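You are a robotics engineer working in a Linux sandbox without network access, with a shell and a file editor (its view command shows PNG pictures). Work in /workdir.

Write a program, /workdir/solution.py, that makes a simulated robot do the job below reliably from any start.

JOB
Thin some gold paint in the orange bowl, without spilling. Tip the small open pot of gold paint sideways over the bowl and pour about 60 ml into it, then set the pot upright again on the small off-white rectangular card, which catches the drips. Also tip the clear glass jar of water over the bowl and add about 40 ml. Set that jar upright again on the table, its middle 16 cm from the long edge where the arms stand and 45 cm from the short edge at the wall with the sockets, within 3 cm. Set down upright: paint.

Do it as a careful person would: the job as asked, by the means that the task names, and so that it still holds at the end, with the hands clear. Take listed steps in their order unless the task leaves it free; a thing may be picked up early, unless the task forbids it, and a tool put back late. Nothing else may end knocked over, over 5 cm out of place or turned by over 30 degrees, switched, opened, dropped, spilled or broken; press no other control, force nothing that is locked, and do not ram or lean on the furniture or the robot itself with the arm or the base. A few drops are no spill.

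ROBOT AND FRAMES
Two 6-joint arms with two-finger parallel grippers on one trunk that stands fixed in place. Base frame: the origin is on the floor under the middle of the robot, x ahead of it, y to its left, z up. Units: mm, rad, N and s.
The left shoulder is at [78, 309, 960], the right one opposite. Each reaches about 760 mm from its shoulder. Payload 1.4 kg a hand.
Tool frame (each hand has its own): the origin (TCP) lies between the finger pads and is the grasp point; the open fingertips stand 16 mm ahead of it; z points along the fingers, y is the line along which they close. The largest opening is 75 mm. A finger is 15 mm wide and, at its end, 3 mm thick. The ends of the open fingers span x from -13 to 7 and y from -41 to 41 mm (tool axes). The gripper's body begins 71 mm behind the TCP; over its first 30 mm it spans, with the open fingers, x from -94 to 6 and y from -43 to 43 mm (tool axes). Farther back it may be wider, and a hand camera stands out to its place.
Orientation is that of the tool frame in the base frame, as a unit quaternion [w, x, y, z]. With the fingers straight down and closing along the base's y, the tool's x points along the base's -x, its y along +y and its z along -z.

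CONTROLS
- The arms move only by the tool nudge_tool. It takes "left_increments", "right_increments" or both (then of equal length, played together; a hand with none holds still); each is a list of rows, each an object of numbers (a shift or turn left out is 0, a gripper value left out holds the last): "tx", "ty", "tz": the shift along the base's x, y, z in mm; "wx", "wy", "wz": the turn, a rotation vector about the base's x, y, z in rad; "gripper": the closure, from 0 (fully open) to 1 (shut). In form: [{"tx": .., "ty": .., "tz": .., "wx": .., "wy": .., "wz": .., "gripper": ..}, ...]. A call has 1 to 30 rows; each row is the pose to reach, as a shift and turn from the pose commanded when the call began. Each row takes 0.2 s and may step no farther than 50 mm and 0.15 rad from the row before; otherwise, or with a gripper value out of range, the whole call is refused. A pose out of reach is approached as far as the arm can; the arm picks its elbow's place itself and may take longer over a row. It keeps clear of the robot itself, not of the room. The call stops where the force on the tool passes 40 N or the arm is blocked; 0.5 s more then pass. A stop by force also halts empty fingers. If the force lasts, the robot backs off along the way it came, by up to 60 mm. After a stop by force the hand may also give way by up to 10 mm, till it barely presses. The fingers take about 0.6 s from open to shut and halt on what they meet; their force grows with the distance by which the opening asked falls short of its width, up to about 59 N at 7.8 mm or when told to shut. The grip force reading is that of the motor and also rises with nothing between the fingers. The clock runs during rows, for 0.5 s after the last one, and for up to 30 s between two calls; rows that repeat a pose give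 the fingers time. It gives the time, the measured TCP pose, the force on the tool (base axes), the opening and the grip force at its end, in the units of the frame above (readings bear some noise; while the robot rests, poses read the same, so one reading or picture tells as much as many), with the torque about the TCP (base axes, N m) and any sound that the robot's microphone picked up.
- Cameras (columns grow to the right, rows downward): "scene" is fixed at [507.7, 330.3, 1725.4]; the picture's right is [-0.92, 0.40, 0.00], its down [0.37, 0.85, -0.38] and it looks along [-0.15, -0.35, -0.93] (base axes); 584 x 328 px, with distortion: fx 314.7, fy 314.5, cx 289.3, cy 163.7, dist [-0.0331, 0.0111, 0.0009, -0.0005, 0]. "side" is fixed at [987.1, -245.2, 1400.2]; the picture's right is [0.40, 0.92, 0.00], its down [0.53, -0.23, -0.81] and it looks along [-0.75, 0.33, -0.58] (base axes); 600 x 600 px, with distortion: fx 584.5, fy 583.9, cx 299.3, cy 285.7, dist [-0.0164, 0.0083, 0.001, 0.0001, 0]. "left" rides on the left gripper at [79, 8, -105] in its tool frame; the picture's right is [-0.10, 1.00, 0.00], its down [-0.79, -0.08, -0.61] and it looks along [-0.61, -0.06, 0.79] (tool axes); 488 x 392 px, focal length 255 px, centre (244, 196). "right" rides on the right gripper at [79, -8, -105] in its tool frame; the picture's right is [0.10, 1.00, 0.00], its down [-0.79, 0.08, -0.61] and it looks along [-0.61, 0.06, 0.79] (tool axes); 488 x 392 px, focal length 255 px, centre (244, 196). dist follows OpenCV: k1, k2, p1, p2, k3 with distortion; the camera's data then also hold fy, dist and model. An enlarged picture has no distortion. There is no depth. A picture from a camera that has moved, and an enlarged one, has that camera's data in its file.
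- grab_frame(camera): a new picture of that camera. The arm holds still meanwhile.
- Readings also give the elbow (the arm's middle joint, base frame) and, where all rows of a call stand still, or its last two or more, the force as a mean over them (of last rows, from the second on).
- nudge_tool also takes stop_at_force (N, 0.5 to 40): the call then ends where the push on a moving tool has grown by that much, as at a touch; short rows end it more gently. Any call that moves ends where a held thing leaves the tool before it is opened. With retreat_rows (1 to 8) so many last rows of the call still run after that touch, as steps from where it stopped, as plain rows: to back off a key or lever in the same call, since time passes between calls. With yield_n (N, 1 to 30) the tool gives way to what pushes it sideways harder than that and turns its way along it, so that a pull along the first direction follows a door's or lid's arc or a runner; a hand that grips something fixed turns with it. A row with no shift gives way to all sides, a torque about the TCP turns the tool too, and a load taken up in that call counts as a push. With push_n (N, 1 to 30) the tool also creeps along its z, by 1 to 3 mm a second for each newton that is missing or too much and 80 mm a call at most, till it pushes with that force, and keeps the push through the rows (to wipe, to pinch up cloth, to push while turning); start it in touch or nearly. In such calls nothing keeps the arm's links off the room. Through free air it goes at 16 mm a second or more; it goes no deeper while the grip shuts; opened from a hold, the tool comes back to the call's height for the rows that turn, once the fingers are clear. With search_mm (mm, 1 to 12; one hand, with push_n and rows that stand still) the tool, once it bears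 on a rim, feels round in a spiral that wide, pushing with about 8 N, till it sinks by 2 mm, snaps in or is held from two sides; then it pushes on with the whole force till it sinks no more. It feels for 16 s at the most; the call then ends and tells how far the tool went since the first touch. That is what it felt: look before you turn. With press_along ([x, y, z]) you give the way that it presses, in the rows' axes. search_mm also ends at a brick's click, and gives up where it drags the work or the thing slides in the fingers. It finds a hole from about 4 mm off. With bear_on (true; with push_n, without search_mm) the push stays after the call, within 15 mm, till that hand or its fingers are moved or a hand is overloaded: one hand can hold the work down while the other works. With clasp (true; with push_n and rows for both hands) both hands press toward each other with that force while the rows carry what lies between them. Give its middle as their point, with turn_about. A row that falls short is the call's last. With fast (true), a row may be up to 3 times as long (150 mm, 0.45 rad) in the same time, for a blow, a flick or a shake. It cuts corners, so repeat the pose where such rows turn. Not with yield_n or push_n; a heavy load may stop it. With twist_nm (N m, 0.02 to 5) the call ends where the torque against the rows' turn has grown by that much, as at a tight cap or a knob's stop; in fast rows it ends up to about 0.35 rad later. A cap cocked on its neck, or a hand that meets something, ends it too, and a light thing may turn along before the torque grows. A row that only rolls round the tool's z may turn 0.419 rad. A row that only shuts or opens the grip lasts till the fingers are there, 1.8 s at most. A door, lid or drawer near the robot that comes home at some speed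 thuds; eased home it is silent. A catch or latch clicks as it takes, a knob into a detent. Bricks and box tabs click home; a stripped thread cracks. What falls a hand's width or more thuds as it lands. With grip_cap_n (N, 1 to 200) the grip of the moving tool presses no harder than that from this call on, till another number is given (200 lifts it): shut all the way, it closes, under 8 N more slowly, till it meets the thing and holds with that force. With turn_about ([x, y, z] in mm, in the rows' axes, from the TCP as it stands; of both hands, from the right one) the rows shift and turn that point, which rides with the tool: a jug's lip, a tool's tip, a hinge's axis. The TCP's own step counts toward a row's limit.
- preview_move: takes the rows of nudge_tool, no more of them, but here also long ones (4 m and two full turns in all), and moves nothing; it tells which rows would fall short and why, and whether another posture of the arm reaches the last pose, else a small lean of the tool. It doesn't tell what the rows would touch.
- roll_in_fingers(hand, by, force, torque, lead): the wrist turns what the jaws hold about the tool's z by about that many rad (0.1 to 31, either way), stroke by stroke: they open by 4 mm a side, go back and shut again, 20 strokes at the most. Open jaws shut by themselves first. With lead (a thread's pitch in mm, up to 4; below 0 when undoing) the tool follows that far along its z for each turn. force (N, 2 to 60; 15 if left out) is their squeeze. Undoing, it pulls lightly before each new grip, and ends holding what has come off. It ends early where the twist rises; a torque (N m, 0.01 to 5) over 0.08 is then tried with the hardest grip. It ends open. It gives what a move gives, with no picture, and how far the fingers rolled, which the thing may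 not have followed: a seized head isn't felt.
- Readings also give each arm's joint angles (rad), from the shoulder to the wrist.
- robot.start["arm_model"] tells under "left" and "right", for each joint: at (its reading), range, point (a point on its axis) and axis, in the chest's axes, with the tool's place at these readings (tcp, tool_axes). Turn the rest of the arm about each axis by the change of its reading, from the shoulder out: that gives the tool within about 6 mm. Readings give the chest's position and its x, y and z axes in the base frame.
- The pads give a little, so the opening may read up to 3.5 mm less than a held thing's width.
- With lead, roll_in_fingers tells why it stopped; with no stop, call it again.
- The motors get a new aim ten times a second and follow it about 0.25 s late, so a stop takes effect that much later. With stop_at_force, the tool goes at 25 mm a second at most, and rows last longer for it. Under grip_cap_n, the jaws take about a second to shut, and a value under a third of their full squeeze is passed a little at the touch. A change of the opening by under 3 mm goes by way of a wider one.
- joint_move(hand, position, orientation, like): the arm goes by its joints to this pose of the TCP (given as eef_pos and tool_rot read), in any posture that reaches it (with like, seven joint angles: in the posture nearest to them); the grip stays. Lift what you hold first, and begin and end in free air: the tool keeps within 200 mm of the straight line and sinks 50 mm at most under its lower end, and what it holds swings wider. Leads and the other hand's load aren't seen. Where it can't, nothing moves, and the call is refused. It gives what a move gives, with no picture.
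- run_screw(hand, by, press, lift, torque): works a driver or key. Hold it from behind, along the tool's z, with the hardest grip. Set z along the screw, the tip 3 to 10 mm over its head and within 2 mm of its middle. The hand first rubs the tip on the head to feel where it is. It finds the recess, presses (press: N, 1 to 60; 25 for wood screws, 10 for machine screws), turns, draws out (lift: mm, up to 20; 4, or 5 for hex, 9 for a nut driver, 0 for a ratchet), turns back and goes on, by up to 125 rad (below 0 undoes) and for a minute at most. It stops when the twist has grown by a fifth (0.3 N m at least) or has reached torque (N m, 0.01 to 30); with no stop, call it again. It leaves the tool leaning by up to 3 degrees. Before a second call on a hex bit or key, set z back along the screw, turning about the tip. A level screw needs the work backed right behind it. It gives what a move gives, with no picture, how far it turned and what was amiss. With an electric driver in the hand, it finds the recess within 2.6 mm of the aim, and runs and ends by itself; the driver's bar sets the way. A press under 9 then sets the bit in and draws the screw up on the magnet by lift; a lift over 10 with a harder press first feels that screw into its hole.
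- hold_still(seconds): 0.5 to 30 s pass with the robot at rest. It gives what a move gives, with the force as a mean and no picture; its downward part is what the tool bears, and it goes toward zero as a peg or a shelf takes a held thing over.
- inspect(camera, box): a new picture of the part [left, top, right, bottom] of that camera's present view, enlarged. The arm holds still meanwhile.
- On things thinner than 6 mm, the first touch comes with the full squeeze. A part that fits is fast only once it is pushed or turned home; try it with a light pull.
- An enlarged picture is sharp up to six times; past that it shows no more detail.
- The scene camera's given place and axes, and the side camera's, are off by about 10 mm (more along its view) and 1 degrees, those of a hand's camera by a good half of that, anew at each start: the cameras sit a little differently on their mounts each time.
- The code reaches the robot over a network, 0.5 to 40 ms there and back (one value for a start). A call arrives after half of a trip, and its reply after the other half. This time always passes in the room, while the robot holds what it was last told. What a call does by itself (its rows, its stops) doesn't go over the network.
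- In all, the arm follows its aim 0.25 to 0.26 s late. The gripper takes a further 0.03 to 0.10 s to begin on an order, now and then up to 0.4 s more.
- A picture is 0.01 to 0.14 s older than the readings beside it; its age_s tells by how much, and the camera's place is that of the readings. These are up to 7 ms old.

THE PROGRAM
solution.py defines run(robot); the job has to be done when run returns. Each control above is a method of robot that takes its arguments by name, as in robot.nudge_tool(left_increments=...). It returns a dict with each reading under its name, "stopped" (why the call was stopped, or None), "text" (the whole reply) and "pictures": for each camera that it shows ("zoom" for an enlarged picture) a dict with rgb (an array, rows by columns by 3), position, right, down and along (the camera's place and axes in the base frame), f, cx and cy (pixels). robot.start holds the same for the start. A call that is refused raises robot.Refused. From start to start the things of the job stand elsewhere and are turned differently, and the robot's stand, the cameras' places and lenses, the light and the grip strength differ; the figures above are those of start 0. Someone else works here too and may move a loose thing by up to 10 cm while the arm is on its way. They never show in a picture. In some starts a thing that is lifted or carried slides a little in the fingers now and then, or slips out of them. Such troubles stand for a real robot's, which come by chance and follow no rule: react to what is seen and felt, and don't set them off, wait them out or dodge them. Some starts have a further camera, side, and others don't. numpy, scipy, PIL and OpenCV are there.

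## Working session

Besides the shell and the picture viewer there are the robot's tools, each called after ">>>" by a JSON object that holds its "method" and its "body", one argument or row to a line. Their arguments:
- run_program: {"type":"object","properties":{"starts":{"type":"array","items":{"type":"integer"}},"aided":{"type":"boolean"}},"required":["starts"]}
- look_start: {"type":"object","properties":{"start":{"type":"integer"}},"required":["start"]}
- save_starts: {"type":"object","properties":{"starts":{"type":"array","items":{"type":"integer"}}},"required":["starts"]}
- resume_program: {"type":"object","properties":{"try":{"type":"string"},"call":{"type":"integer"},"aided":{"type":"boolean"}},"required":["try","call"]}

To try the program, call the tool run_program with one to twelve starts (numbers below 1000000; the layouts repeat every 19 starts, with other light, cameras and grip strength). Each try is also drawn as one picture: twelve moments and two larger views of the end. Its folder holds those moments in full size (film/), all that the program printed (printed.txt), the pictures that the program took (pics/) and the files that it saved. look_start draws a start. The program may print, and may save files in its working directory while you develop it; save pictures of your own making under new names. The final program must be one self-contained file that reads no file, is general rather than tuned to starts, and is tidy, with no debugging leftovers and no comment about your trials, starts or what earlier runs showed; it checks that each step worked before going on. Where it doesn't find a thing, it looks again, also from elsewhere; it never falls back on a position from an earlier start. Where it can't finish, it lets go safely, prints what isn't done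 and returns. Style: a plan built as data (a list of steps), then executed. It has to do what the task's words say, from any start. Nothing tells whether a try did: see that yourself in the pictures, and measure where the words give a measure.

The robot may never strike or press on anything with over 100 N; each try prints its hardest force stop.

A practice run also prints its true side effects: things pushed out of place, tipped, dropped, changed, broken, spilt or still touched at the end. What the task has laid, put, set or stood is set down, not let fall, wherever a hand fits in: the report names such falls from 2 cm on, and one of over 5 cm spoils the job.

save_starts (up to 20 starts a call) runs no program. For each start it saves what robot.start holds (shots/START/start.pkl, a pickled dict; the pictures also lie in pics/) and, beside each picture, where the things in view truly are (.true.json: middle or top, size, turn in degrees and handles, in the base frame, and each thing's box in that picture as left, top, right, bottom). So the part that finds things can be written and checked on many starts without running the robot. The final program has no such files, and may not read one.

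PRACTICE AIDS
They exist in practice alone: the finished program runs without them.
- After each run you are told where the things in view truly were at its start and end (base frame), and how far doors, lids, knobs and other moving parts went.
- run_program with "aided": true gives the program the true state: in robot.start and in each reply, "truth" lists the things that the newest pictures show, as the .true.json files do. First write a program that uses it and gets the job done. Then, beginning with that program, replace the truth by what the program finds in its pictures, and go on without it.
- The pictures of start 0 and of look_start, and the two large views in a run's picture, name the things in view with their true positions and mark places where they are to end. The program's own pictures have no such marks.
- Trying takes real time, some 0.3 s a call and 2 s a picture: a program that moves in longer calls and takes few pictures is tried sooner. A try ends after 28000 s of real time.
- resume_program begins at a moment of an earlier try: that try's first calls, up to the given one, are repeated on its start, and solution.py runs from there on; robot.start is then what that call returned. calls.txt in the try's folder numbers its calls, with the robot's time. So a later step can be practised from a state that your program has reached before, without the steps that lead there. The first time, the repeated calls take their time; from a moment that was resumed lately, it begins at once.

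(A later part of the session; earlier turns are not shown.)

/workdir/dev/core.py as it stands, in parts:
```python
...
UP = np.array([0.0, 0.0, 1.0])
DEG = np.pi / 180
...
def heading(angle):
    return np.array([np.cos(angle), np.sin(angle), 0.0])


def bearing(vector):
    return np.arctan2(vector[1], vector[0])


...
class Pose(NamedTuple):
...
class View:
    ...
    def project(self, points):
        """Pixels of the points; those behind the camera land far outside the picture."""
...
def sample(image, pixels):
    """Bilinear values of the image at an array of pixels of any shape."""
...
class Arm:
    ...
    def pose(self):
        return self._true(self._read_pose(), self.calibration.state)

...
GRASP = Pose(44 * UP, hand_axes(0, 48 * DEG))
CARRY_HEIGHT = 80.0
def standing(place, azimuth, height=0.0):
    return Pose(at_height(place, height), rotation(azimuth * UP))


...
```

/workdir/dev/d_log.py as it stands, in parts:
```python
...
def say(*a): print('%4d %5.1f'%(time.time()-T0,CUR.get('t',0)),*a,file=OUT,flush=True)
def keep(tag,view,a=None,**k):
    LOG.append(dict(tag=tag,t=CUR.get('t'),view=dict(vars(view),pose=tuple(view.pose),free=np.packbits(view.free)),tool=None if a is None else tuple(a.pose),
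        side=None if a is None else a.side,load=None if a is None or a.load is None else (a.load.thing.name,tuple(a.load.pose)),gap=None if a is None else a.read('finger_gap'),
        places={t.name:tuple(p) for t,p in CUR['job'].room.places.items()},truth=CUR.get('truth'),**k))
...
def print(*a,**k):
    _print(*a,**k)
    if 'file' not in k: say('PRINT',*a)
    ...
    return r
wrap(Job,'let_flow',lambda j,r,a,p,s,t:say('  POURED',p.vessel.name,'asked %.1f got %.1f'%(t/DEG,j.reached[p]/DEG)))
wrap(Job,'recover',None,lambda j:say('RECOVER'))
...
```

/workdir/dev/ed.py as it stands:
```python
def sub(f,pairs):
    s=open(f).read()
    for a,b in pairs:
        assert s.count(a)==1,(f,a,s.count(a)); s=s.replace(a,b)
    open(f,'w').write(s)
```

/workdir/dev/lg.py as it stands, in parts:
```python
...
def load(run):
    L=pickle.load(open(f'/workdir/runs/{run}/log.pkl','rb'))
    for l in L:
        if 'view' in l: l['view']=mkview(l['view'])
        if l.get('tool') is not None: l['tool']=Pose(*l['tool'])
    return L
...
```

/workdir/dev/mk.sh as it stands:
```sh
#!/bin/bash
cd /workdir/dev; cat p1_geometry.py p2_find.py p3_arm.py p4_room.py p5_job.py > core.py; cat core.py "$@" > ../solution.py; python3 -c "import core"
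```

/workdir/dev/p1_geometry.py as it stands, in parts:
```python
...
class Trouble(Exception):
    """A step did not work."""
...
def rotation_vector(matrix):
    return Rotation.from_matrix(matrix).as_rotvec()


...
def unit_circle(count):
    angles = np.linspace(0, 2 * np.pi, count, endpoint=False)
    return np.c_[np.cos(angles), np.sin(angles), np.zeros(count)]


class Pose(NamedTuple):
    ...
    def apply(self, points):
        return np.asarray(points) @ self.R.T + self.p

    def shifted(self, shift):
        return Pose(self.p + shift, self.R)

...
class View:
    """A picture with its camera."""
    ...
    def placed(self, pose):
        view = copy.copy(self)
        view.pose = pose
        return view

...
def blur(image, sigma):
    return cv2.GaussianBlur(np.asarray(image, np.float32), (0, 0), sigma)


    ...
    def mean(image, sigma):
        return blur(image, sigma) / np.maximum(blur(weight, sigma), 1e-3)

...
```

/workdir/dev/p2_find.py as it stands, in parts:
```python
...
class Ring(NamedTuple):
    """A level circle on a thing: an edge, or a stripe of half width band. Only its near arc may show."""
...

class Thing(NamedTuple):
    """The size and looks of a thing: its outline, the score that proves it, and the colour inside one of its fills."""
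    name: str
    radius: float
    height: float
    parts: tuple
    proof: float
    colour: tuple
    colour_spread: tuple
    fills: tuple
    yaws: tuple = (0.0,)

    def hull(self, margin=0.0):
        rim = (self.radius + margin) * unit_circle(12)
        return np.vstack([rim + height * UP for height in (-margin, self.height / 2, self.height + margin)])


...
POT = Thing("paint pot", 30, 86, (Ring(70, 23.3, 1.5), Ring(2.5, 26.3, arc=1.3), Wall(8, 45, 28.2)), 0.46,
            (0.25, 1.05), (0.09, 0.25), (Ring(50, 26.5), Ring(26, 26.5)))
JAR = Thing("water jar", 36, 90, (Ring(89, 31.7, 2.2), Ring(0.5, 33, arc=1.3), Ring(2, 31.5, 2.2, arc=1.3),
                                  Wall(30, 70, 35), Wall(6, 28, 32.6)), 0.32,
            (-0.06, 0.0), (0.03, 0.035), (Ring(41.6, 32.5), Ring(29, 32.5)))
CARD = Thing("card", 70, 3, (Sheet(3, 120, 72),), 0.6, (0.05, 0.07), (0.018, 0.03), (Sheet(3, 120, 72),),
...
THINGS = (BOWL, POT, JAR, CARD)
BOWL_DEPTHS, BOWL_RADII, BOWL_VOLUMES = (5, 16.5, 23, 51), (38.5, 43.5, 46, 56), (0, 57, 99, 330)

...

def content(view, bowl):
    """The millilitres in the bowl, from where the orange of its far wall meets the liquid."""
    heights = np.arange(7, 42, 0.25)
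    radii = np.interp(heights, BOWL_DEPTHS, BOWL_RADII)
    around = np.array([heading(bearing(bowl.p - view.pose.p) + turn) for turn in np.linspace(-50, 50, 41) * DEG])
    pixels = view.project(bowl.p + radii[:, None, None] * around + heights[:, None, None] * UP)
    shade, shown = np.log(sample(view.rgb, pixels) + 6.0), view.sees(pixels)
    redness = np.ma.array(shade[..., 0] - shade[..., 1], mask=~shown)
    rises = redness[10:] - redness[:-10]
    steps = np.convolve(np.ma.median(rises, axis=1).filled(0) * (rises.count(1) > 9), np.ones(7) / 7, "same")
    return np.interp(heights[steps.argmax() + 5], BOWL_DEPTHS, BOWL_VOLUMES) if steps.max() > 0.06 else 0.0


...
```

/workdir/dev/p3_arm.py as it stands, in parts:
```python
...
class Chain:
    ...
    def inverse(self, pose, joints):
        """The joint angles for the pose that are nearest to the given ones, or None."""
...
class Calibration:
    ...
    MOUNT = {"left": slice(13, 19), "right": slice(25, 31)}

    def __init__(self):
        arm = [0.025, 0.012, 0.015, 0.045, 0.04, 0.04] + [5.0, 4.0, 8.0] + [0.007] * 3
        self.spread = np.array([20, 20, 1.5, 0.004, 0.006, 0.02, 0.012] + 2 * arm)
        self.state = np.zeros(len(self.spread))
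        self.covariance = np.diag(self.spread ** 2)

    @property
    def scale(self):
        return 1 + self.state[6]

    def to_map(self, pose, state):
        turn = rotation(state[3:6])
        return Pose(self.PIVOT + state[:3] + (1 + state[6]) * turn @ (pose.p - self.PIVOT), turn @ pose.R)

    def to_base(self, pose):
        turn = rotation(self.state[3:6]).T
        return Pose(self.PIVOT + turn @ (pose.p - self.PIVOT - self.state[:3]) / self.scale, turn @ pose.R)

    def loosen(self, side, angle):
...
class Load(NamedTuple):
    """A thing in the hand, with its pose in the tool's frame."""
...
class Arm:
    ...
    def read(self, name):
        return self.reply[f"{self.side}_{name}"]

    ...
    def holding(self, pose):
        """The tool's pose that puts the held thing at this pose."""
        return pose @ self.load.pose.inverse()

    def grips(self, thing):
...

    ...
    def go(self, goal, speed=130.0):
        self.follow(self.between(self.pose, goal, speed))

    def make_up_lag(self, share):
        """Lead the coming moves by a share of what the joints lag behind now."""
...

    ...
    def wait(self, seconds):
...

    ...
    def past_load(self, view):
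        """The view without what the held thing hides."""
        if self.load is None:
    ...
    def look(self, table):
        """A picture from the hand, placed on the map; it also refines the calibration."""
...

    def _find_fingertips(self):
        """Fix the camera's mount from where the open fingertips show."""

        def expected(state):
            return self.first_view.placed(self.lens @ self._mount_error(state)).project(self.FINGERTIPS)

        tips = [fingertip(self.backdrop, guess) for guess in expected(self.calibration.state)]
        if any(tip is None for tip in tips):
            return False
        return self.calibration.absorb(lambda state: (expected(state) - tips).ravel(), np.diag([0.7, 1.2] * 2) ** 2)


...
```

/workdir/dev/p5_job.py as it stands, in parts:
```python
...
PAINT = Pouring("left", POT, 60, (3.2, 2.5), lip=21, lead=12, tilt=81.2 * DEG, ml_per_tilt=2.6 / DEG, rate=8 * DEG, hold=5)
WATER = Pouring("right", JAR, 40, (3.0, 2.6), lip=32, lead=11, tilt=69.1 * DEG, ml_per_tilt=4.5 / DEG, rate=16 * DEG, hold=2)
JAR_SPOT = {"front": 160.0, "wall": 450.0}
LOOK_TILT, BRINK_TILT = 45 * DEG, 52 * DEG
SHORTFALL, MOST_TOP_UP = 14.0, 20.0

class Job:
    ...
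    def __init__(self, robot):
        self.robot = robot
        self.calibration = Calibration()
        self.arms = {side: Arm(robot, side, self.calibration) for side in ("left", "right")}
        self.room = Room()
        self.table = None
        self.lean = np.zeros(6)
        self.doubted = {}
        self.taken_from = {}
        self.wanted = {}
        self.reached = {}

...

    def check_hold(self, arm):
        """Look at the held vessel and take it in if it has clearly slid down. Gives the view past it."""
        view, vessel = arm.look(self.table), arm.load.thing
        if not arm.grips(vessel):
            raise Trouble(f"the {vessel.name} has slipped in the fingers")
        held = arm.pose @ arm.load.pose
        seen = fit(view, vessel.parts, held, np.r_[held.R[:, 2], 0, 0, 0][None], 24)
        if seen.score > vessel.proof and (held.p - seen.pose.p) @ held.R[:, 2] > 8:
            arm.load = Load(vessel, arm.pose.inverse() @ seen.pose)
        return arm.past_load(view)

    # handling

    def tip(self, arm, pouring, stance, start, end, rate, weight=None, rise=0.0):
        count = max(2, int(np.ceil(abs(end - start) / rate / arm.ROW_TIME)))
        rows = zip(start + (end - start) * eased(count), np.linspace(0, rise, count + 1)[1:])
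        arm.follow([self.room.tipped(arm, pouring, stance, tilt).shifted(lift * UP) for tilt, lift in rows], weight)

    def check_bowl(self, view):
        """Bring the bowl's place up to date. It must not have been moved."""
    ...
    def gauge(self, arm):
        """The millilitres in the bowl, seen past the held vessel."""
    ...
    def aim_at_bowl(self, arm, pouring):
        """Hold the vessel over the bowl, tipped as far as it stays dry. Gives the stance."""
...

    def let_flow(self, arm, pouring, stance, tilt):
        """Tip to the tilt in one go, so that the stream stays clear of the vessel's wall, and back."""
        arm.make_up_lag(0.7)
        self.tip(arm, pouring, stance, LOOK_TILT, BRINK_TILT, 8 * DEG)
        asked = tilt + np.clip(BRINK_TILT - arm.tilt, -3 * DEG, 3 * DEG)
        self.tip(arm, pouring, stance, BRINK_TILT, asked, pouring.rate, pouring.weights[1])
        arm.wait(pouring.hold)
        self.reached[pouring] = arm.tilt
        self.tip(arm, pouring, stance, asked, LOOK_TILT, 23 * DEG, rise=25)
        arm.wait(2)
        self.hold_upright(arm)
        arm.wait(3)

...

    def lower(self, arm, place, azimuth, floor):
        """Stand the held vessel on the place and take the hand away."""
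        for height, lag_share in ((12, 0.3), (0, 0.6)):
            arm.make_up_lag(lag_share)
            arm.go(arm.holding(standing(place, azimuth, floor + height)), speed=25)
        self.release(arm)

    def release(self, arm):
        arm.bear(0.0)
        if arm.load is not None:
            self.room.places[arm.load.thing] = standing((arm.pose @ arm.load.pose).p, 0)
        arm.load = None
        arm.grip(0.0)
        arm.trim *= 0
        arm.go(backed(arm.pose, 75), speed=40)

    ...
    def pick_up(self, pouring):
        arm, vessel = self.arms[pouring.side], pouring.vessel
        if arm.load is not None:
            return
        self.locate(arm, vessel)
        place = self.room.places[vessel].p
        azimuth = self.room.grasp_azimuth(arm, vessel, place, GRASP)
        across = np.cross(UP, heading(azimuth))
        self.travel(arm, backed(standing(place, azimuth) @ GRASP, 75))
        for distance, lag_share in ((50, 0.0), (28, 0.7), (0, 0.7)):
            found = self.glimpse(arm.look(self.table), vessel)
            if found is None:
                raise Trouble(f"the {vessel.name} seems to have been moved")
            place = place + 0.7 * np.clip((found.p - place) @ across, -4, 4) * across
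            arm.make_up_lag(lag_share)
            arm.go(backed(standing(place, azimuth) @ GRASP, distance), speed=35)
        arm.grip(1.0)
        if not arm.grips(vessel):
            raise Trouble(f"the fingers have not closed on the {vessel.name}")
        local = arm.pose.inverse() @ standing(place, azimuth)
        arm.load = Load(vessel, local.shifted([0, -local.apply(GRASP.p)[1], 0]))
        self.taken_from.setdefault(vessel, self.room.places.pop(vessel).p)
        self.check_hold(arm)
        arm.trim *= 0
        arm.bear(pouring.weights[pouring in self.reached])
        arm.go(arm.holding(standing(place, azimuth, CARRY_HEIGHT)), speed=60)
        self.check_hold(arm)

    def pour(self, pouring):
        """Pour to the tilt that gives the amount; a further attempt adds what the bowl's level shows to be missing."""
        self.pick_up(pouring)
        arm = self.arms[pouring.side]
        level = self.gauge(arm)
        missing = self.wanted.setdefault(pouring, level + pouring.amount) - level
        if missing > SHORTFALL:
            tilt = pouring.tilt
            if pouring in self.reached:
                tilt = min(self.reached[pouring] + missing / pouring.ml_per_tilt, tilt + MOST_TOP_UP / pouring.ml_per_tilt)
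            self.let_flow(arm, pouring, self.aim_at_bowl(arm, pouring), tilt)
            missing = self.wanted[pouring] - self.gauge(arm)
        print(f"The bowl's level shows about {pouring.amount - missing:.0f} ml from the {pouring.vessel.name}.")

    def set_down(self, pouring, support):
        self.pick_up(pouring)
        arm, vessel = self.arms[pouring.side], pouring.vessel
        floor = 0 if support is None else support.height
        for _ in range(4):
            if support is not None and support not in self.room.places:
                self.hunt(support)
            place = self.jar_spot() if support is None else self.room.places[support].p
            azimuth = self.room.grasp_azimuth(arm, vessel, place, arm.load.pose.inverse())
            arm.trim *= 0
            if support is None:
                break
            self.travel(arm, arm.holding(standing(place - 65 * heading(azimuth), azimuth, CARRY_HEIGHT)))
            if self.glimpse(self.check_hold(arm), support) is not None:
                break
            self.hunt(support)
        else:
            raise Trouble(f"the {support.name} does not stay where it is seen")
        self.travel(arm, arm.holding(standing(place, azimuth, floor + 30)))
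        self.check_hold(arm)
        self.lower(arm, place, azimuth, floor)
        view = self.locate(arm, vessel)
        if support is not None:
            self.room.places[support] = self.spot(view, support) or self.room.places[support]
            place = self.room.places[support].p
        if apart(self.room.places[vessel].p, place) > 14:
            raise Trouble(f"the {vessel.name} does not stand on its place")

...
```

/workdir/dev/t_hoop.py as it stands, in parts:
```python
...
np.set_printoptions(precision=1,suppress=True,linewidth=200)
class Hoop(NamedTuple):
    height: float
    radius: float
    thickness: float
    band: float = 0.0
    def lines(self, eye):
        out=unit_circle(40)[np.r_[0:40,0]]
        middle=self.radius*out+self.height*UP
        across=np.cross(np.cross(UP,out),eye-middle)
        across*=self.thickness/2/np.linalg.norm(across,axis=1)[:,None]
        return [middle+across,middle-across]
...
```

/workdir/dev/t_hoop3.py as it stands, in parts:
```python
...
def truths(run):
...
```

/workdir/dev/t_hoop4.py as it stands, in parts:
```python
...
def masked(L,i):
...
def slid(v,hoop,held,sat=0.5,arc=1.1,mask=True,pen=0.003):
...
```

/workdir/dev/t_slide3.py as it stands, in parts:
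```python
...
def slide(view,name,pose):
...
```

View /workdir/m.png

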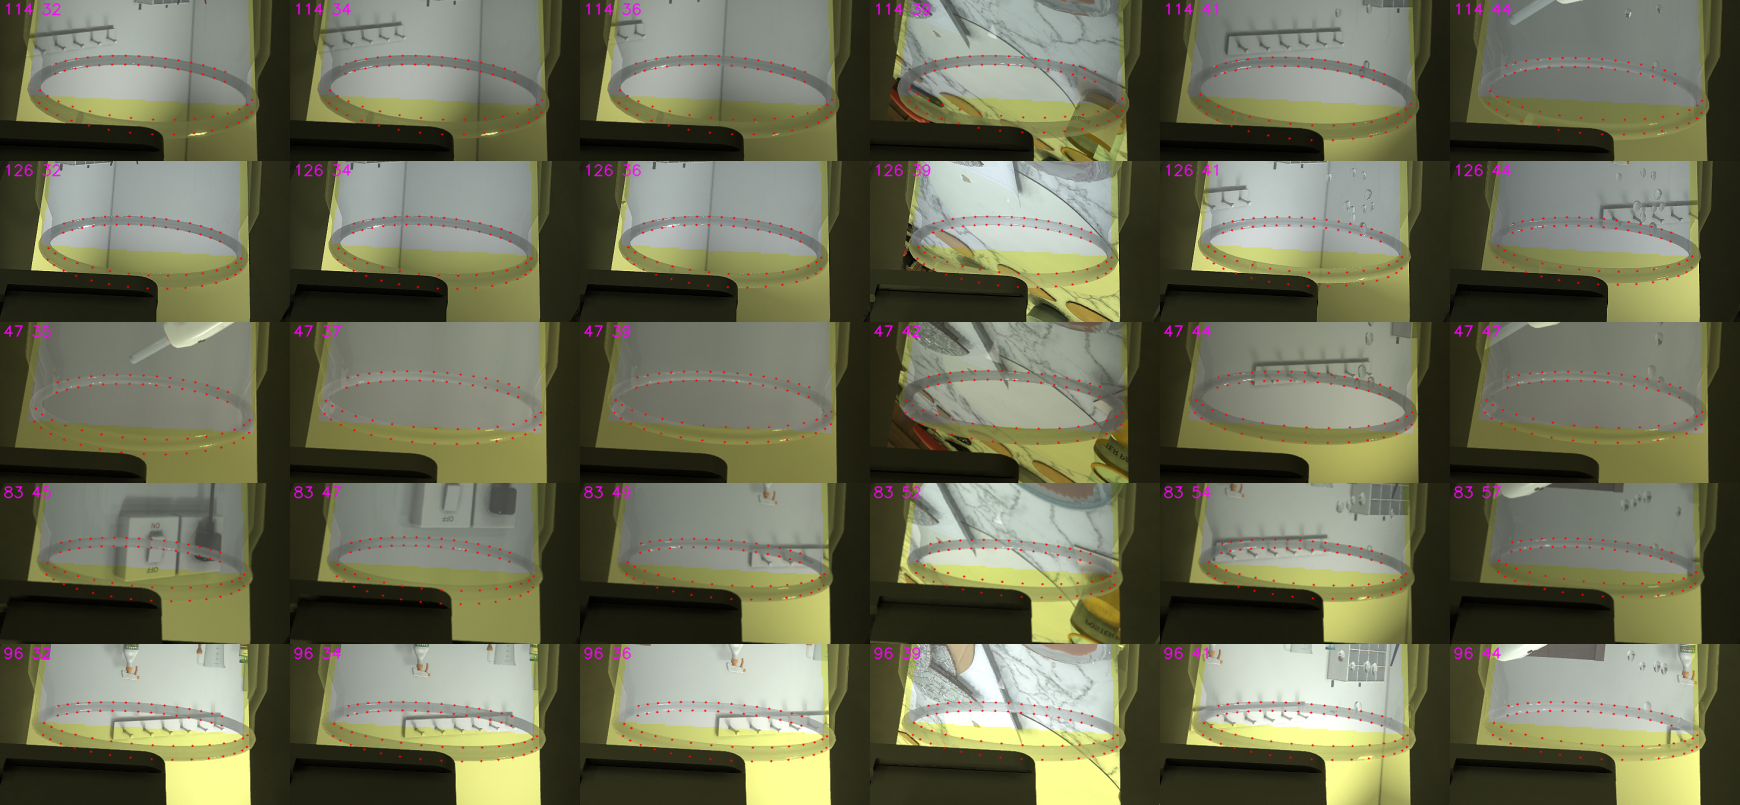

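```bash
cd /workdir/dev; cat > t_hoop5.py <<'E'
from t_hoop4 import *
for run in sys.argv[1:]:
    tr=truths(run); L=load(run)
    for i,l in enumerate(L):
        if l['tag']!='rim' or l['side']!='left': continue
        v=masked(L,i); held=Pose(*l['load'][1])
        r=[slid(v,h,held,s,mask=False,pen=0.002) for h,s in (((70,23.7,2.2),0.4),((70,23.7,2.4),0.4),((70,23.7,2.2),1.5))]
        print(run[9:],i,' | '.join('%4.1f %4.1f° %.2f (%4.1f %.2f)'%x[:5] for x in r),tr.get(i))
E
python3 t_hoop5.py 016_start83 016_start47 016_start96 016_start114
cat > t_lev.py <<'E'
from lg import *
import sys,glob
def level(view,bowl):
    heights=np.arange(7,58,0.2); radii=np.interp(heights,(5,16.5,23,49,51),(38.5,43.5,46,56,58))
    around=np.array([heading(bearing(bowl.p-view.pose.p)+t) for t in np.linspace(-30,30,41)*DEG])
    px=view.project(bowl.p+radii[:,None,None]*around+heights[:,None,None]*UP)
    shade=np.log(sample(view.rgb,px)+6.0); red=shade[...,0]-shade[...,1]
    st=np.convolve(np.median(red[8:]-red[:-8],axis=1),np.ones(7)/7,'same'); h=heights[4:-4]
    lo=h<42; k=np.where(lo,st,-9).argmax(); r=np.where(~lo,-st,-9).argmax()
    return h[k],st[k],h[r],-st[r]
for run in sorted(glob.glob('../runs/01[56]_*')):
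    L=load(run.split('/')[-1]); out=[]
    for i,l in enumerate(L):
        if l['tag']=='zoom':
            w=[k for k in L[:i] if k['tag']!='rim'][-1]
            a=level(l['view'],Pose(*l['places']['bowl'])); b=level(w['view'],Pose(*l['places']['bowl']))
            out.append('%4.1f(%.2f) r%4.1f =%4.1f n%4.1f'%(a[0],a[1],a[2],a[0]-(a[2]-52),b[0]-(b[2]-52)))
    print(run[-7:],' | '.join(out))
E
python3 t_lev.py
```

```text
83 10  0.0  0.5° 0.77 ( 3.5 0.67) |  0.0  0.5° 0.77 ( 3.0 0.68) |  0.0  0.5° 0.52 ( 3.5 0.41) bel 0.0 true 0 dz +0
83 12  1.0  4.0° 0.70 ( 7.0 0.65) |  1.0  4.0° 0.68 ( 8.0 0.67) |  1.0  4.0° 0.43 ( 8.5 0.39) bel 1.4 true 2 dz +0
83 14  2.4  7.0° 0.67 ( 4.5 0.65) |  3.2  4.0° 0.66 ( 7.0 0.65) |  2.6  7.0° 0.40 ( 4.5 0.37) bel 1.0 true 6 dz -0
83 17  3.4  4.5° 0.73 ( 7.0 0.71) |  3.2  4.0° 0.74 ( 7.0 0.70) |  2.6  7.0° 0.46 ( 4.5 0.45) bel 43.8 true 39 dz -1
83 19  2.6  7.0° 0.71 ( 4.5 0.71) |  3.2  4.0° 0.71 ( 7.0 0.70) |  2.6  7.0° 0.46 ( 3.5 0.42) bel 1.2 true 6 dz -1
83 22  3.6  8.5° 0.75 ( 0.5 0.70) |  3.6  8.5° 0.75 ( 1.0 0.69) |  3.6  8.5° 0.52 ( 6.0 0.45) bel 0.3 true 9 dz -2
83 24  3.6  8.5° 0.71 ( 0.5 0.67) |  3.6  8.5° 0.72 ( 0.5 0.68) |  3.6  8.5° 0.46 ( 6.0 0.42) bel 0.6 true 8 dz -3
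83 31 -2.8  0.5° 0.70 ( 3.0 0.59) | -2.8  0.5° 0.73 ( 3.0 0.62) | -3.0  0.5° 0.46 (-3.0 0.36) bel 0.0 true 0 dz +2
83 33 -2.8  0.5° 0.74 ( 3.0 0.60) | -2.8  0.5° 0.78 ( 3.0 0.64) | -2.8  0.5° 0.50 ( 3.5 0.37) bel 0.8 true 1 dz +4
83 35 -2.8  0.5° 0.74 ( 3.0 0.61) | -2.8  0.5° 0.78 ( 3.0 0.64) | -2.8  0.5° 0.50 ( 3.0 0.38) bel 0.1 true 0 dz +4
83 37 -2.8  0.5° 0.74 ( 3.0 0.61) | -2.8  0.5° 0.77 ( 3.0 0.64) | -2.8  0.5° 0.49 (-3.0 0.37) bel 0.1 true 0 dz +4
47 10 -1.4  0.5° 0.81 ( 3.5 0.69) | -1.4  0.5° 0.83 ( 3.5 0.69) | -1.4  0.5° 0.59 ( 3.5 0.46) bel 0.0 true 0 dz +0
47 12 -1.4  0.5° 0.80 ( 3.5 0.68) | -1.4  0.5° 0.82 ( 3.5 0.67) | -1.4  0.5° 0.58 ( 3.5 0.45) bel 1.5 true 1 dz -0
47 14 -1.4  0.5° 0.81 ( 3.5 0.67) | -1.4  0.5° 0.82 ( 3.5 0.67) | -1.4  0.5° 0.59 ( 3.5 0.45) bel 1.1 true 1 dz +0
47 17 -1.6  0.5° 0.64 ( 3.5 0.57) | -1.6  0.5° 0.66 ( 3.5 0.55) | -1.4  0.5° 0.41 ( 3.5 0.34) bel 43.6 true 43 dz +0
47 19 -0.8  3.0° 0.77 ( 5.5 0.70) | -0.8  3.0° 0.78 ( 5.5 0.66) | -0.8  3.0° 0.54 ( 5.5 0.45) bel 1.1 true 3 dz -1
47 22 -0.8  3.0° 0.79 ( 5.5 0.71) | -0.8  3.0° 0.79 ( 5.5 0.68) | -0.8  3.0° 0.56 ( 5.5 0.47) bel 0.7 true 4 dz -0
47 25 -0.8  3.0° 0.79 ( 5.5 0.71) | -0.8  3.0° 0.79 ( 5.5 0.68) | -0.8  3.0° 0.55 ( 5.5 0.47) bel 0.1 true 3 dz -1
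47 27 -0.8  3.0° 0.77 ( 5.5 0.70) | -0.8  3.0° 0.78 ( 5.5 0.67) | -0.8  3.0° 0.53 ( 5.5 0.46) bel 0.2 true 3 dz -1
96 10  1.8  0.5° 0.76 ( 8.5 0.69) |  1.8  0.5° 0.75 ( 8.5 0.66) |  1.8  0.5° 0.51 ( 8.5 0.42) bel 0.0 true 0 dz +0
96 12  1.8  0.5° 0.73 ( 8.5 0.64) |  1.8  0.5° 0.73 ( 8.0 0.63) |  1.8  0.5° 0.48 ( 3.5 0.40) bel 1.5 true 2 dz +1
96 14  1.8  0.5° 0.75 ( 8.0 0.66) |  1.8  0.5° 0.74 ( 8.0 0.65) |  1.8  0.5° 0.50 ( 3.5 0.42) bel 0.2 true 0 dz +2
96 17  1.8  0.5° 0.65 ( 8.5 0.62) |  1.8  0.5° 0.65 ( 7.5 0.59) |  1.8  0.5° 0.41 ( 8.5 0.36) bel 43.8 true 44 dz +0
96 19  1.8  0.5° 0.75 ( 8.5 0.69) |  1.8  0.5° 0.75 ( 8.0 0.67) |  1.8  0.5° 0.50 ( 8.5 0.43) bel 1.0 true 1 dz +1
96 22  1.6  0.0° 0.75 ( 8.0 0.71) |  1.6  0.5° 0.75 ( 8.0 0.69) |  1.6  0.0° 0.51 ( 8.0 0.44) bel 0.6 true 1 dz +3
96 24  1.6  0.0° 0.75 ( 8.0 0.69) |  1.6  0.0° 0.75 ( 8.0 0.69) |  1.6  0.0° 0.50 ( 8.5 0.42) bel 0.2 true 0 dz +1
114 10 -1.4  1.0° 0.75 (-2.5 0.58) | -1.4  1.0° 0.78 (-3.0 0.58) | -1.4  0.5° 0.51 (-2.5 0.39) bel 0.1 true 0 dz +1
114 12 -1.4  1.0° 0.77 (-2.5 0.59) | -1.4  1.0° 0.80 (-3.0 0.60) | -1.4  0.5° 0.53 (-2.5 0.41) bel 1.4 true 1 dz +0
114 14 -1.4  1.0° 0.78 (-2.5 0.60) | -1.4  1.0° 0.81 (-3.0 0.60) | -1.4  0.5° 0.55 (-2.5 0.42) bel 0.8 true 1 dz +1
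114 17 -1.4  1.0° 0.70 ( 4.0 0.58) | -1.4  1.0° 0.72 (-2.5 0.60) | -1.4  1.0° 0.47 (-2.5 0.39) bel 43.7 true 44 dz +0
114 19 -1.8  0.5° 0.77 ( 4.0 0.60) | -1.8  0.5° 0.81 ( 4.0 0.60) | -1.8  0.5° 0.56 (-3.0 0.43) bel 1.0 true 1 dz +1
114 22 -2.0  0.5° 0.76 ( 4.0 0.59) | -2.0  0.5° 0.79 ( 4.0 0.59) | -2.0  0.5° 0.53 (-3.0 0.42) bel 0.3 true 0 dz +1
114 24 -2.0  0.5° 0.76 ( 4.0 0.58) | -2.0  0.5° 0.80 ( 4.0 0.59) | -2.0  0.5° 0.53 (-3.0 0.41) bel 0.4 true 0 dz +1
tart114  8.4(0.02) r50.4 =10.0 n 9.8 | 16.2(0.20) r50.6 =17.6 n17.8 | 17.0(0.17) r51.0 =18.0 n18.4 | 19.2(0.19) r50.6 =20.6 n21.2
tart117  8.4(0.02) r51.6 = 8.8 n 8.6 | 17.8(0.20) r52.6 =17.2 n17.4 | 16.6(0.17) r53.0 =15.6 n15.4 | 19.0(0.15) r51.8 =19.2 n19.6
tart122  9.2(0.02) r51.4 = 9.8 n 9.4 | 16.4(0.17) r50.8 =17.6 n18.2 | 17.2(0.19) r52.0 =17.2 n17.4 | 21.8(0.29) r52.0 =21.8 n22.4
tart126  8.6(0.02) r52.0 = 8.6 n10.0 | 17.6(0.16) r52.8 =16.8 n16.8 | 16.6(0.18) r52.0 =16.6 n16.8 | 18.0(0.15) r52.6 =17.4 n17.6
tart130  8.4(0.01) r50.4 =10.0 n10.4 | 16.8(0.17) r50.2 =18.6 n19.2 | 16.8(0.19) r50.6 =18.2 n18.4 | 21.0(0.15) r50.2 =22.8 n23.0
tart132  8.4(0.02) r52.2 = 8.2 n 8.6 | 16.4(0.18) r51.0 =17.4 n17.6 | 16.2(0.18) r50.8 =17.4 n17.6 | 19.6(0.19) r50.0 =21.6 n22.2
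tart114  8.4(0.02) r51.2 = 9.2 n 9.0 | 16.2(0.19) r50.8 =17.4 n17.8 | 17.4(0.18) r51.6 =17.8 n18.2 | 21.8(0.25) r51.6 =22.2 n22.6
tart126  8.6(0.02) r51.0 = 9.6 n 9.2 | 18.2(0.16) r53.0 =17.2 n17.2 | 17.0(0.18) r52.4 =16.6 n17.0 | 21.6(0.23) r52.4 =21.2 n21.4
start47  8.4(0.02) r50.6 = 9.8 n12.2 | 15.6(0.18) r51.2 =16.4 n16.8 | 16.4(0.16) r52.2 =16.2 n16.6 | 20.6(0.23) r52.8 =19.8 n20.8
start83  8.8(0.02) r51.0 = 9.8 n10.0 | 14.4(0.19) r50.6 =15.8 n16.2 | 14.0(0.16) r50.0 =16.0 n16.8 | 18.2(0.27) r50.2 =20.0 n20.8
start96  8.4(0.02) r50.4 =10.0 n10.4 | 17.2(0.18) r50.8 =18.4 n18.4 | 16.6(0.18) r50.4 =18.2 n18.4 | 21.6(0.19) r50.8 =22.8 n23.4
```

```bash
cd /workdir/dev; cat > e2.py <<'E'
from ed import sub
sub('p1_geometry.py',[
('''    def shifted(self, shift):''','''    @property
    def tilt(self):
        return np.arccos(min(1.0, self.R[2, 2]))

    def shifted(self, shift):'''),
])
sub('p2_find.py',[
('''class Thing(NamedTuple):''','''class Hoop(NamedTuple):
    """The thin ring near a vessel's top, and the contrast that its edges have in an enlarged picture."""
    height: float
    radius: float
    thickness: float
    contrast: float


class Thing(NamedTuple):'''),
('''    yaws: tuple = (0.0,)
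''','''    yaws: tuple = (0.0,)
    hoop: Hoop = None
'''),
('(Ring(50, 26.5), Ring(26, 26.5)))','(Ring(50, 26.5), Ring(26, 26.5)), hoop=Hoop(70, 23.5, 2.2, 0.15))'),
('(Ring(41.6, 32.5), Ring(29, 32.5)))','(Ring(41.6, 32.5), Ring(29, 32.5)), hoop=Hoop(89, 31.5, 3.2, 0.025))'),
('(5, 16.5, 23, 51), (38.5, 43.5, 46, 56), (0, 57, 99, 330)','(5, 17.5, 22, 51), (38.5, 43.9, 45.6, 56), (0, 60, 101, 330)'),
('''def content(view, bowl):''','''def slide(view, hoop, held, pads):
    """The pose of a held vessel that may have slid down and turned about the pads, from the edges of its hoop."""
    drops, turns = np.mgrid[-6:16:0.2, -8:13:0.5].reshape(2, -1)
    axes = Rotation.from_rotvec(np.outer(turns * DEG, [0, -1, 0])).as_matrix()
    shifts = pads - axes @ pads - drops[:, None] * UP
    arcs = hoop.radius * np.array([point for point in unit_circle(44) if abs(point[0]) > 0.45])
    edges = np.vstack([arcs + (hoop.height + side * hoop.thickness / 2) * UP for side in (-1, 1)])
    pixels = view.project(held.apply(edges @ axes.transpose(0, 2, 1) + shifts[:, None]))
    steps = np.linalg.norm(np.gradient(blur(np.log(view.rgb + 12.0), 1.0), axis=0), axis=-1)
    best = np.argmax(sample(steps / (steps + hoop.contrast), pixels).mean(1) - 0.003 * np.hypot(drops, turns))
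    return held @ Pose(shifts[best], axes[best])


def content(view, bowl):'''),
])
sub('p3_arm.py',[
('''    @property
    def tilt(self):
        return np.arccos(min(1.0, (self.pose @ self.load.pose).R[2, 2]))
''','''    @property
    def held(self):
        return self.pose @ self.load.pose
'''),
('''    def _find_fingertips(self):''','''    def look_at_load(self):
        """Take in how the held vessel sits between the fingers now."""
        vessel, pose = self.load
        middle = self.first_view.placed(self.mount).project(pose.apply((vessel.height - 12) * UP))
        box = np.r_[middle - (87, 70), middle + (87, 70)].astype(int).tolist()
        close = View(self.robot.inspect(camera=self.side, box=box)["pictures"]["zoom"]).placed(self.mount)
        self.load = Load(vessel, slide(close, vessel.hoop, pose, pose.inverse().p))

    def _find_fingertips(self):'''),
])
s=open('p5_job.py').read()
a=s.index('    def check_hold'); b=s.index('    # handling')
s=s[:a]+'''    def check_hold(self, arm):
        """Make sure of the held vessel and of how it sits. Gives the view past it."""
        view = arm.look(self.table)
        if not arm.grips(arm.load.thing):
            raise Trouble(f"the {arm.load.thing.name} has slipped in the fingers")
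        arm.look_at_load()
        return arm.past_load(view)

'''+s[b:]
a=s.index('    def let_flow'); b=s.index('    def lower')
s=s[:a]+'''    def let_flow(self, arm, pouring):
        """Tip over the bowl in one go, so that the stream leaves the lip cleanly, and back. Gives the hand's last pose."""
        stance = self.aim_at_bowl(arm, pouring)
        arm.make_up_lag(0.7)
        self.tip(arm, pouring, stance, LOOK_TILT, BRINK_TILT, 8 * DEG)
        asked = pouring.tilt + np.clip(BRINK_TILT - arm.held.tilt, -3 * DEG, 3 * DEG)
        self.tip(arm, pouring, stance, BRINK_TILT, asked, pouring.rate, pouring.weights[1])
        arm.wait(pouring.hold)
        farthest, self.reached[pouring.vessel] = arm.pose, arm.held.tilt
        self.tip(arm, pouring, stance, asked, LOOK_TILT, 23 * DEG, rise=25)
        arm.wait(2)
        self.hold_upright(arm)
        arm.wait(3)
        return farthest

    def hold_upright(self, arm):
        arm.go(arm.holding(standing(arm.held.apply(GRASP.p), bearing(arm.held.R[:, 0]), CARRY_HEIGHT)), speed=60)

'''+s[b:]
a=s.index('    def pour(self'); b=s.index('    def set_down')
s=s[:a]+'''    def next_pour(self, pouring, poured):
        """The pour that is still due, or None. A top-up goes by the mean of what the level and the tilt so far tell."""
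        if pouring.vessel not in self.reached:
            return pouring
        reached = self.reached[pouring.vessel]
        missing = (min(pouring.amount - poured, pouring.amount / 2) + (pouring.tilt - reached) * pouring.ml_per_tilt) / 2
        if missing > SHORTFALL:
            return pouring._replace(tilt=reached + missing / pouring.ml_per_tilt, lead=TOP_UP_LEAD)
        return None

    def pour(self, pouring):
        self.pick_up(pouring)
        arm, vessel = self.arms[pouring.side], pouring.vessel
        level = self.gauge(arm)
        poured = level - self.level_before.setdefault(vessel, level)
        for _ in range(3):
            due = self.next_pour(pouring, poured)
            if due is None:
                break
            farthest = self.let_flow(arm, due)
            poured = self.gauge(arm) - self.level_before[vessel]
            self.reached[vessel] = (farthest @ arm.load.pose).tilt
        print(f"The bowl's level shows about {poured:.0f} ml from the {vessel.name}.")
        if poured < pouring.amount / 3:
            raise Trouble("too little has reached the bowl")

'''+s[b:]
open('p5_job.py','w').write(s)
sub('p5_job.py',[
('self.wanted = {}','self.level_before = {}'),
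('SHORTFALL, MOST_TOP_UP = 14.0, 20.0','SHORTFALL, TOP_UP_LEAD = 7.0, 27.0'),
('pouring.weights[pouring in self.reached]','pouring.weights[vessel in self.reached]'),
('standing((arm.pose @ arm.load.pose).p, 0)','standing(arm.held.p, 0)'),
('lip=32, lead=11','lip=32, lead=18'),
])
sub('d_log.py',[
("lambda j,r,a,p,s,t:say('  POURED',p.vessel.name,'asked %.1f got %.1f'%(t/DEG,j.reached[p]/DEG)))","lambda j,r,a,p:say('  POURED',p.vessel.name,'asked %.1f got %.1f'%(p.tilt/DEG,j.reached[p.vessel]/DEG)))\n_slide=slide\ndef slide(view,hoop,held,pads):\n    r=_slide(view,hoop,held,pads); d=held.inverse()@r; a=[a for a in CUR['job'].arms.values() if a.load][0]\n    keep('rim',view,a,mount=tuple(a.mount)); say('  SLIDE drop %.1f turn %.1f'%(-(d.apply(pads)-pads)[2],-rotation_vector(d.R)[1]/DEG),'tilt %.1f'%((a.pose@r).tilt/DEG),'z %.1f'%(a.pose@r).apply(a.load.thing.height/2*UP)[2]); return r"),
])
E
python3 e2.py; cat > x_content.py <<'E'
_content=content
def content(view,bowl):
    r=_content(view,bowl); say('  CONTENT %.1f'%r); return r
E
./mk.sh d_log.py x_content.py; cat > t_hoop6.py <<'E'
from lg import *
import sys,time
for run in sys.argv[1:]:
  L=load(run)
  for th,cs in ((POT,(0.08,0.15,0.3)),(JAR,(0.012,0.025,0.05))):
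    for c in cs:
      out=[]; cur=None; base=None
      for i,l in enumerate(L):
        if l['tag']!='rim' or l['load'][0]!=th.name: continue
        held=Pose(*l['load'][1])
        if base is None or np.abs(held.p-base.p).max()>1e-6: base=cur=held
        cur=slide(l['view'].placed(Pose(*l['mount'])),th.hoop._replace(contrast=c),cur,cur.inverse().p); d=base.inverse()@cur
        out.append('%4.1f/%3.1f°'%(44-d.apply(44*UP)[2],-rotation_vector(d.R)[1]/DEG))
      print(run[9:],th.name[:1],c,' '.join(out))
E
python3 t_hoop6.py $(cd ../runs; ls -d 016_*)
```

```text
114 p 0.08 -1.4/0.5° -1.4/0.5° -1.4/0.5° -1.6/0.5° -1.8/0.5° -2.0/0.5° -2.0/0.5°
114 p 0.15 -1.4/0.5° -1.4/0.5° -1.4/0.5° -1.4/0.5° -1.8/0.5° -2.0/0.5° -2.0/0.5°
114 p 0.3 -1.4/0.5° -1.4/0.5° -1.4/0.5° -1.4/0.5° -1.8/0.5° -2.0/0.5° -2.0/0.5°
114 w 0.012 -0.8/0.0° -0.8/0.0° -0.8/0.0° -0.8/0.0° -0.8/0.0° -1.0/0.0°
114 w 0.025 -0.8/0.0° -0.8/0.0° -0.8/0.0° -0.8/0.0° -0.8/0.0° -1.0/0.0°
114 w 0.05 -0.8/0.0° -0.8/0.0° -0.8/0.0° -0.8/0.0° -0.8/0.0° -1.0/0.0°
126 p 0.08 -0.8/0.5° -0.8/0.5° -0.8/0.5° -0.4/0.5° -0.4/0.5° -0.6/0.5° -0.8/0.5°
126 p 0.15 -0.8/0.5° -0.8/0.5° -0.8/0.5° -0.4/0.5° -0.4/0.5° -0.6/0.5° -0.8/0.5°
126 p 0.3 -0.8/0.5° -0.8/0.5° -0.8/0.5° -0.4/0.5° -0.4/0.5° -0.6/0.5° -0.8/0.5°
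126 w 0.012 -0.2/-0.0° -0.2/-0.0° -0.0/0.5° -0.2/-0.0°  0.5/2.0°  0.5/2.0°
126 w 0.025 -0.2/-0.0° -0.2/-0.0° -0.0/0.5° -0.2/-0.0°  0.5/2.0°  0.5/2.0°
126 w 0.05 -0.2/-0.0° -0.2/-0.0° -0.2/-0.0° -0.2/-0.0°  0.5/2.0°  0.5/2.0°
47 p 0.08 -1.4/0.5° -1.4/0.5° -1.4/0.5° -1.6/0.5° -0.7/3.0° -0.9/3.0° -0.9/3.0° -0.9/3.0°
47 p 0.15 -1.4/0.5° -1.4/0.5° -1.4/0.5° -1.6/0.5° -0.9/3.0° -0.9/3.0° -0.9/3.0° -0.9/3.0°
47 p 0.3 -1.4/0.5° -1.4/0.5° -1.4/0.5° -1.6/0.5° -0.9/3.0° -0.9/3.0° -0.9/3.0° -0.9/3.0°
47 w 0.012  1.2/1.0°  2.6/1.0°  2.6/1.0°  2.8/1.0°  2.8/1.0°  2.6/1.0°
47 w 0.025  1.2/1.0°  2.6/1.0°  2.6/1.0°  2.8/1.0°  2.8/1.0°  2.6/1.0°
47 w 0.05  1.2/1.0°  2.6/1.0°  2.6/1.0°  2.8/1.0°  2.8/1.0°  2.6/1.0°
83 p 0.08  0.0/0.5°  1.0/4.0°  2.5/7.0°  3.4/4.5°  3.4/4.5°  3.5/8.5°  3.5/8.5° -3.0/0.5° -2.8/0.5° -2.8/0.5° -2.8/0.5°
83 p 0.15  0.0/0.5°  1.0/4.0°  2.5/7.0°  2.5/7.0°  2.5/7.0°  3.5/8.5°  3.5/8.5° -3.0/0.5° -2.8/0.5° -2.8/0.5° -2.8/0.5°
83 p 0.3  0.0/0.5°  1.0/4.0°  2.5/7.0°  2.5/7.0°  2.5/7.0°  3.5/8.5°  3.5/8.5° -3.0/0.0° -2.8/0.5° -2.8/0.5° -2.8/0.5°
83 w 0.012  0.8/-0.0°  1.0/-0.0°  0.8/-0.5°  0.6/-0.0°  0.6/-0.0°  1.2/0.5°
83 w 0.025  0.8/-0.0°  1.0/-0.0°  0.8/-0.5°  0.6/-0.0°  0.6/-0.0°  1.2/0.5°
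83 w 0.05  0.8/-0.0°  1.0/-0.0°  0.8/-0.0°  0.6/-0.0°  0.6/-0.0°  0.0/-2.0°
96 p 0.08  1.6/0.5°  1.8/0.5°  1.8/0.5°  1.6/0.5°  1.8/-0.0°  1.6/-0.0°  1.6/-0.0°
96 p 0.15  1.6/0.5°  1.8/0.5°  1.8/0.5°  1.6/0.5°  1.6/0.5°  1.6/-0.0°  1.6/-0.0°
96 p 0.3  1.6/0.5°  1.6/0.5°  1.8/0.5°  1.8/0.5°  1.6/0.5°  1.6/-0.0°  1.6/-0.0°
96 w 0.012  0.8/0.0°  0.8/0.0°  1.0/-0.5°  0.8/0.0°  0.8/0.0°  0.8/0.0°
96 w 0.025  0.8/0.0°  0.8/0.0°  1.0/0.0°  0.8/0.0°  0.8/0.0°  0.8/0.0°
96 w 0.05  0.8/0.0°  0.8/0.0°  0.8/0.0°  0.8/0.0°  0.8/0.0°  0.8/0.0°
```

```bash
cd /workdir; ls; ls dev; wc -l dev/p*.py solution.py; cat dev/mk.sh
```

```text
dev
dev_bak1
m.png
m_obj.png
m_p.png
m_scene0.png
m_scene1.png
m_scene2.png
m_scene3.png
m_w.png
pics
runs
shots
solution.py
start0
bot.py
cam.py
cases.py
core.py
d_log.py
e1.py
e2.py
ed.py
kin.py
lg.py
log.txt
mk.sh
mk_held.py
mk_tops.py
mont.py
p1_geometry.py
p2_find.py
p3_arm.py
p4_room.py
p5_job.py
probe_rows.pkl
reg.py
slides.py
t_18.py
t_aside.py
t_bench.py
t_bowls.py
t_close.py
t_col.py
t_e2.py
t_edge.py
t_fg.py
t_fit.py
t_glimpse.py
t_hand.py
t_hoop.py
t_hoop2.py
t_hoop3.py
t_hoop4.py
t_hoop5.py
t_hoop6.py
t_hough.py
t_jl.py
t_late.py
t_lens.py
t_lev.py
t_level.py
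t_met.py
t_met2.py
t_met3.py
t_mix.py
t_model.py
t_plan.py
t_probe.py
t_probe2.py
t_pv.py
t_reg.py
t_rim.py
t_scene.py
t_sl.py
t_slide.py
t_slide0.py
t_slide1.py
t_slide2.py
t_slide3.py
t_stance.py
t_there.py
t_there2.py
t_tips.py
t_un.py
t_v.py
t_vol.py
t_vol2.py
t_vol3.py
t_wall.py
t_wall2.py
t_z.py
tops.pkl
walls.py
walls0.pkl
walls1.pkl
x_collect.py
x_content.py
x_dry.py
x_exp1.py
x_probe.py
x_rim.py
x_watch.py
x_which.py
   285 dev/p1_geometry.py
   224 dev/p2_find.py
   314 dev/p3_arm.py
   141 dev/p4_room.py
   394 dev/p5_job.py
  1432 solution.py
  2790 total
#!/bin/bash
cd /workdir/dev; cat p1_geometry.py p2_find.py p3_arm.py p4_room.py p5_job.py > core.py; cat core.py "$@" > ../solution.py; python3 -c "import core" 
```

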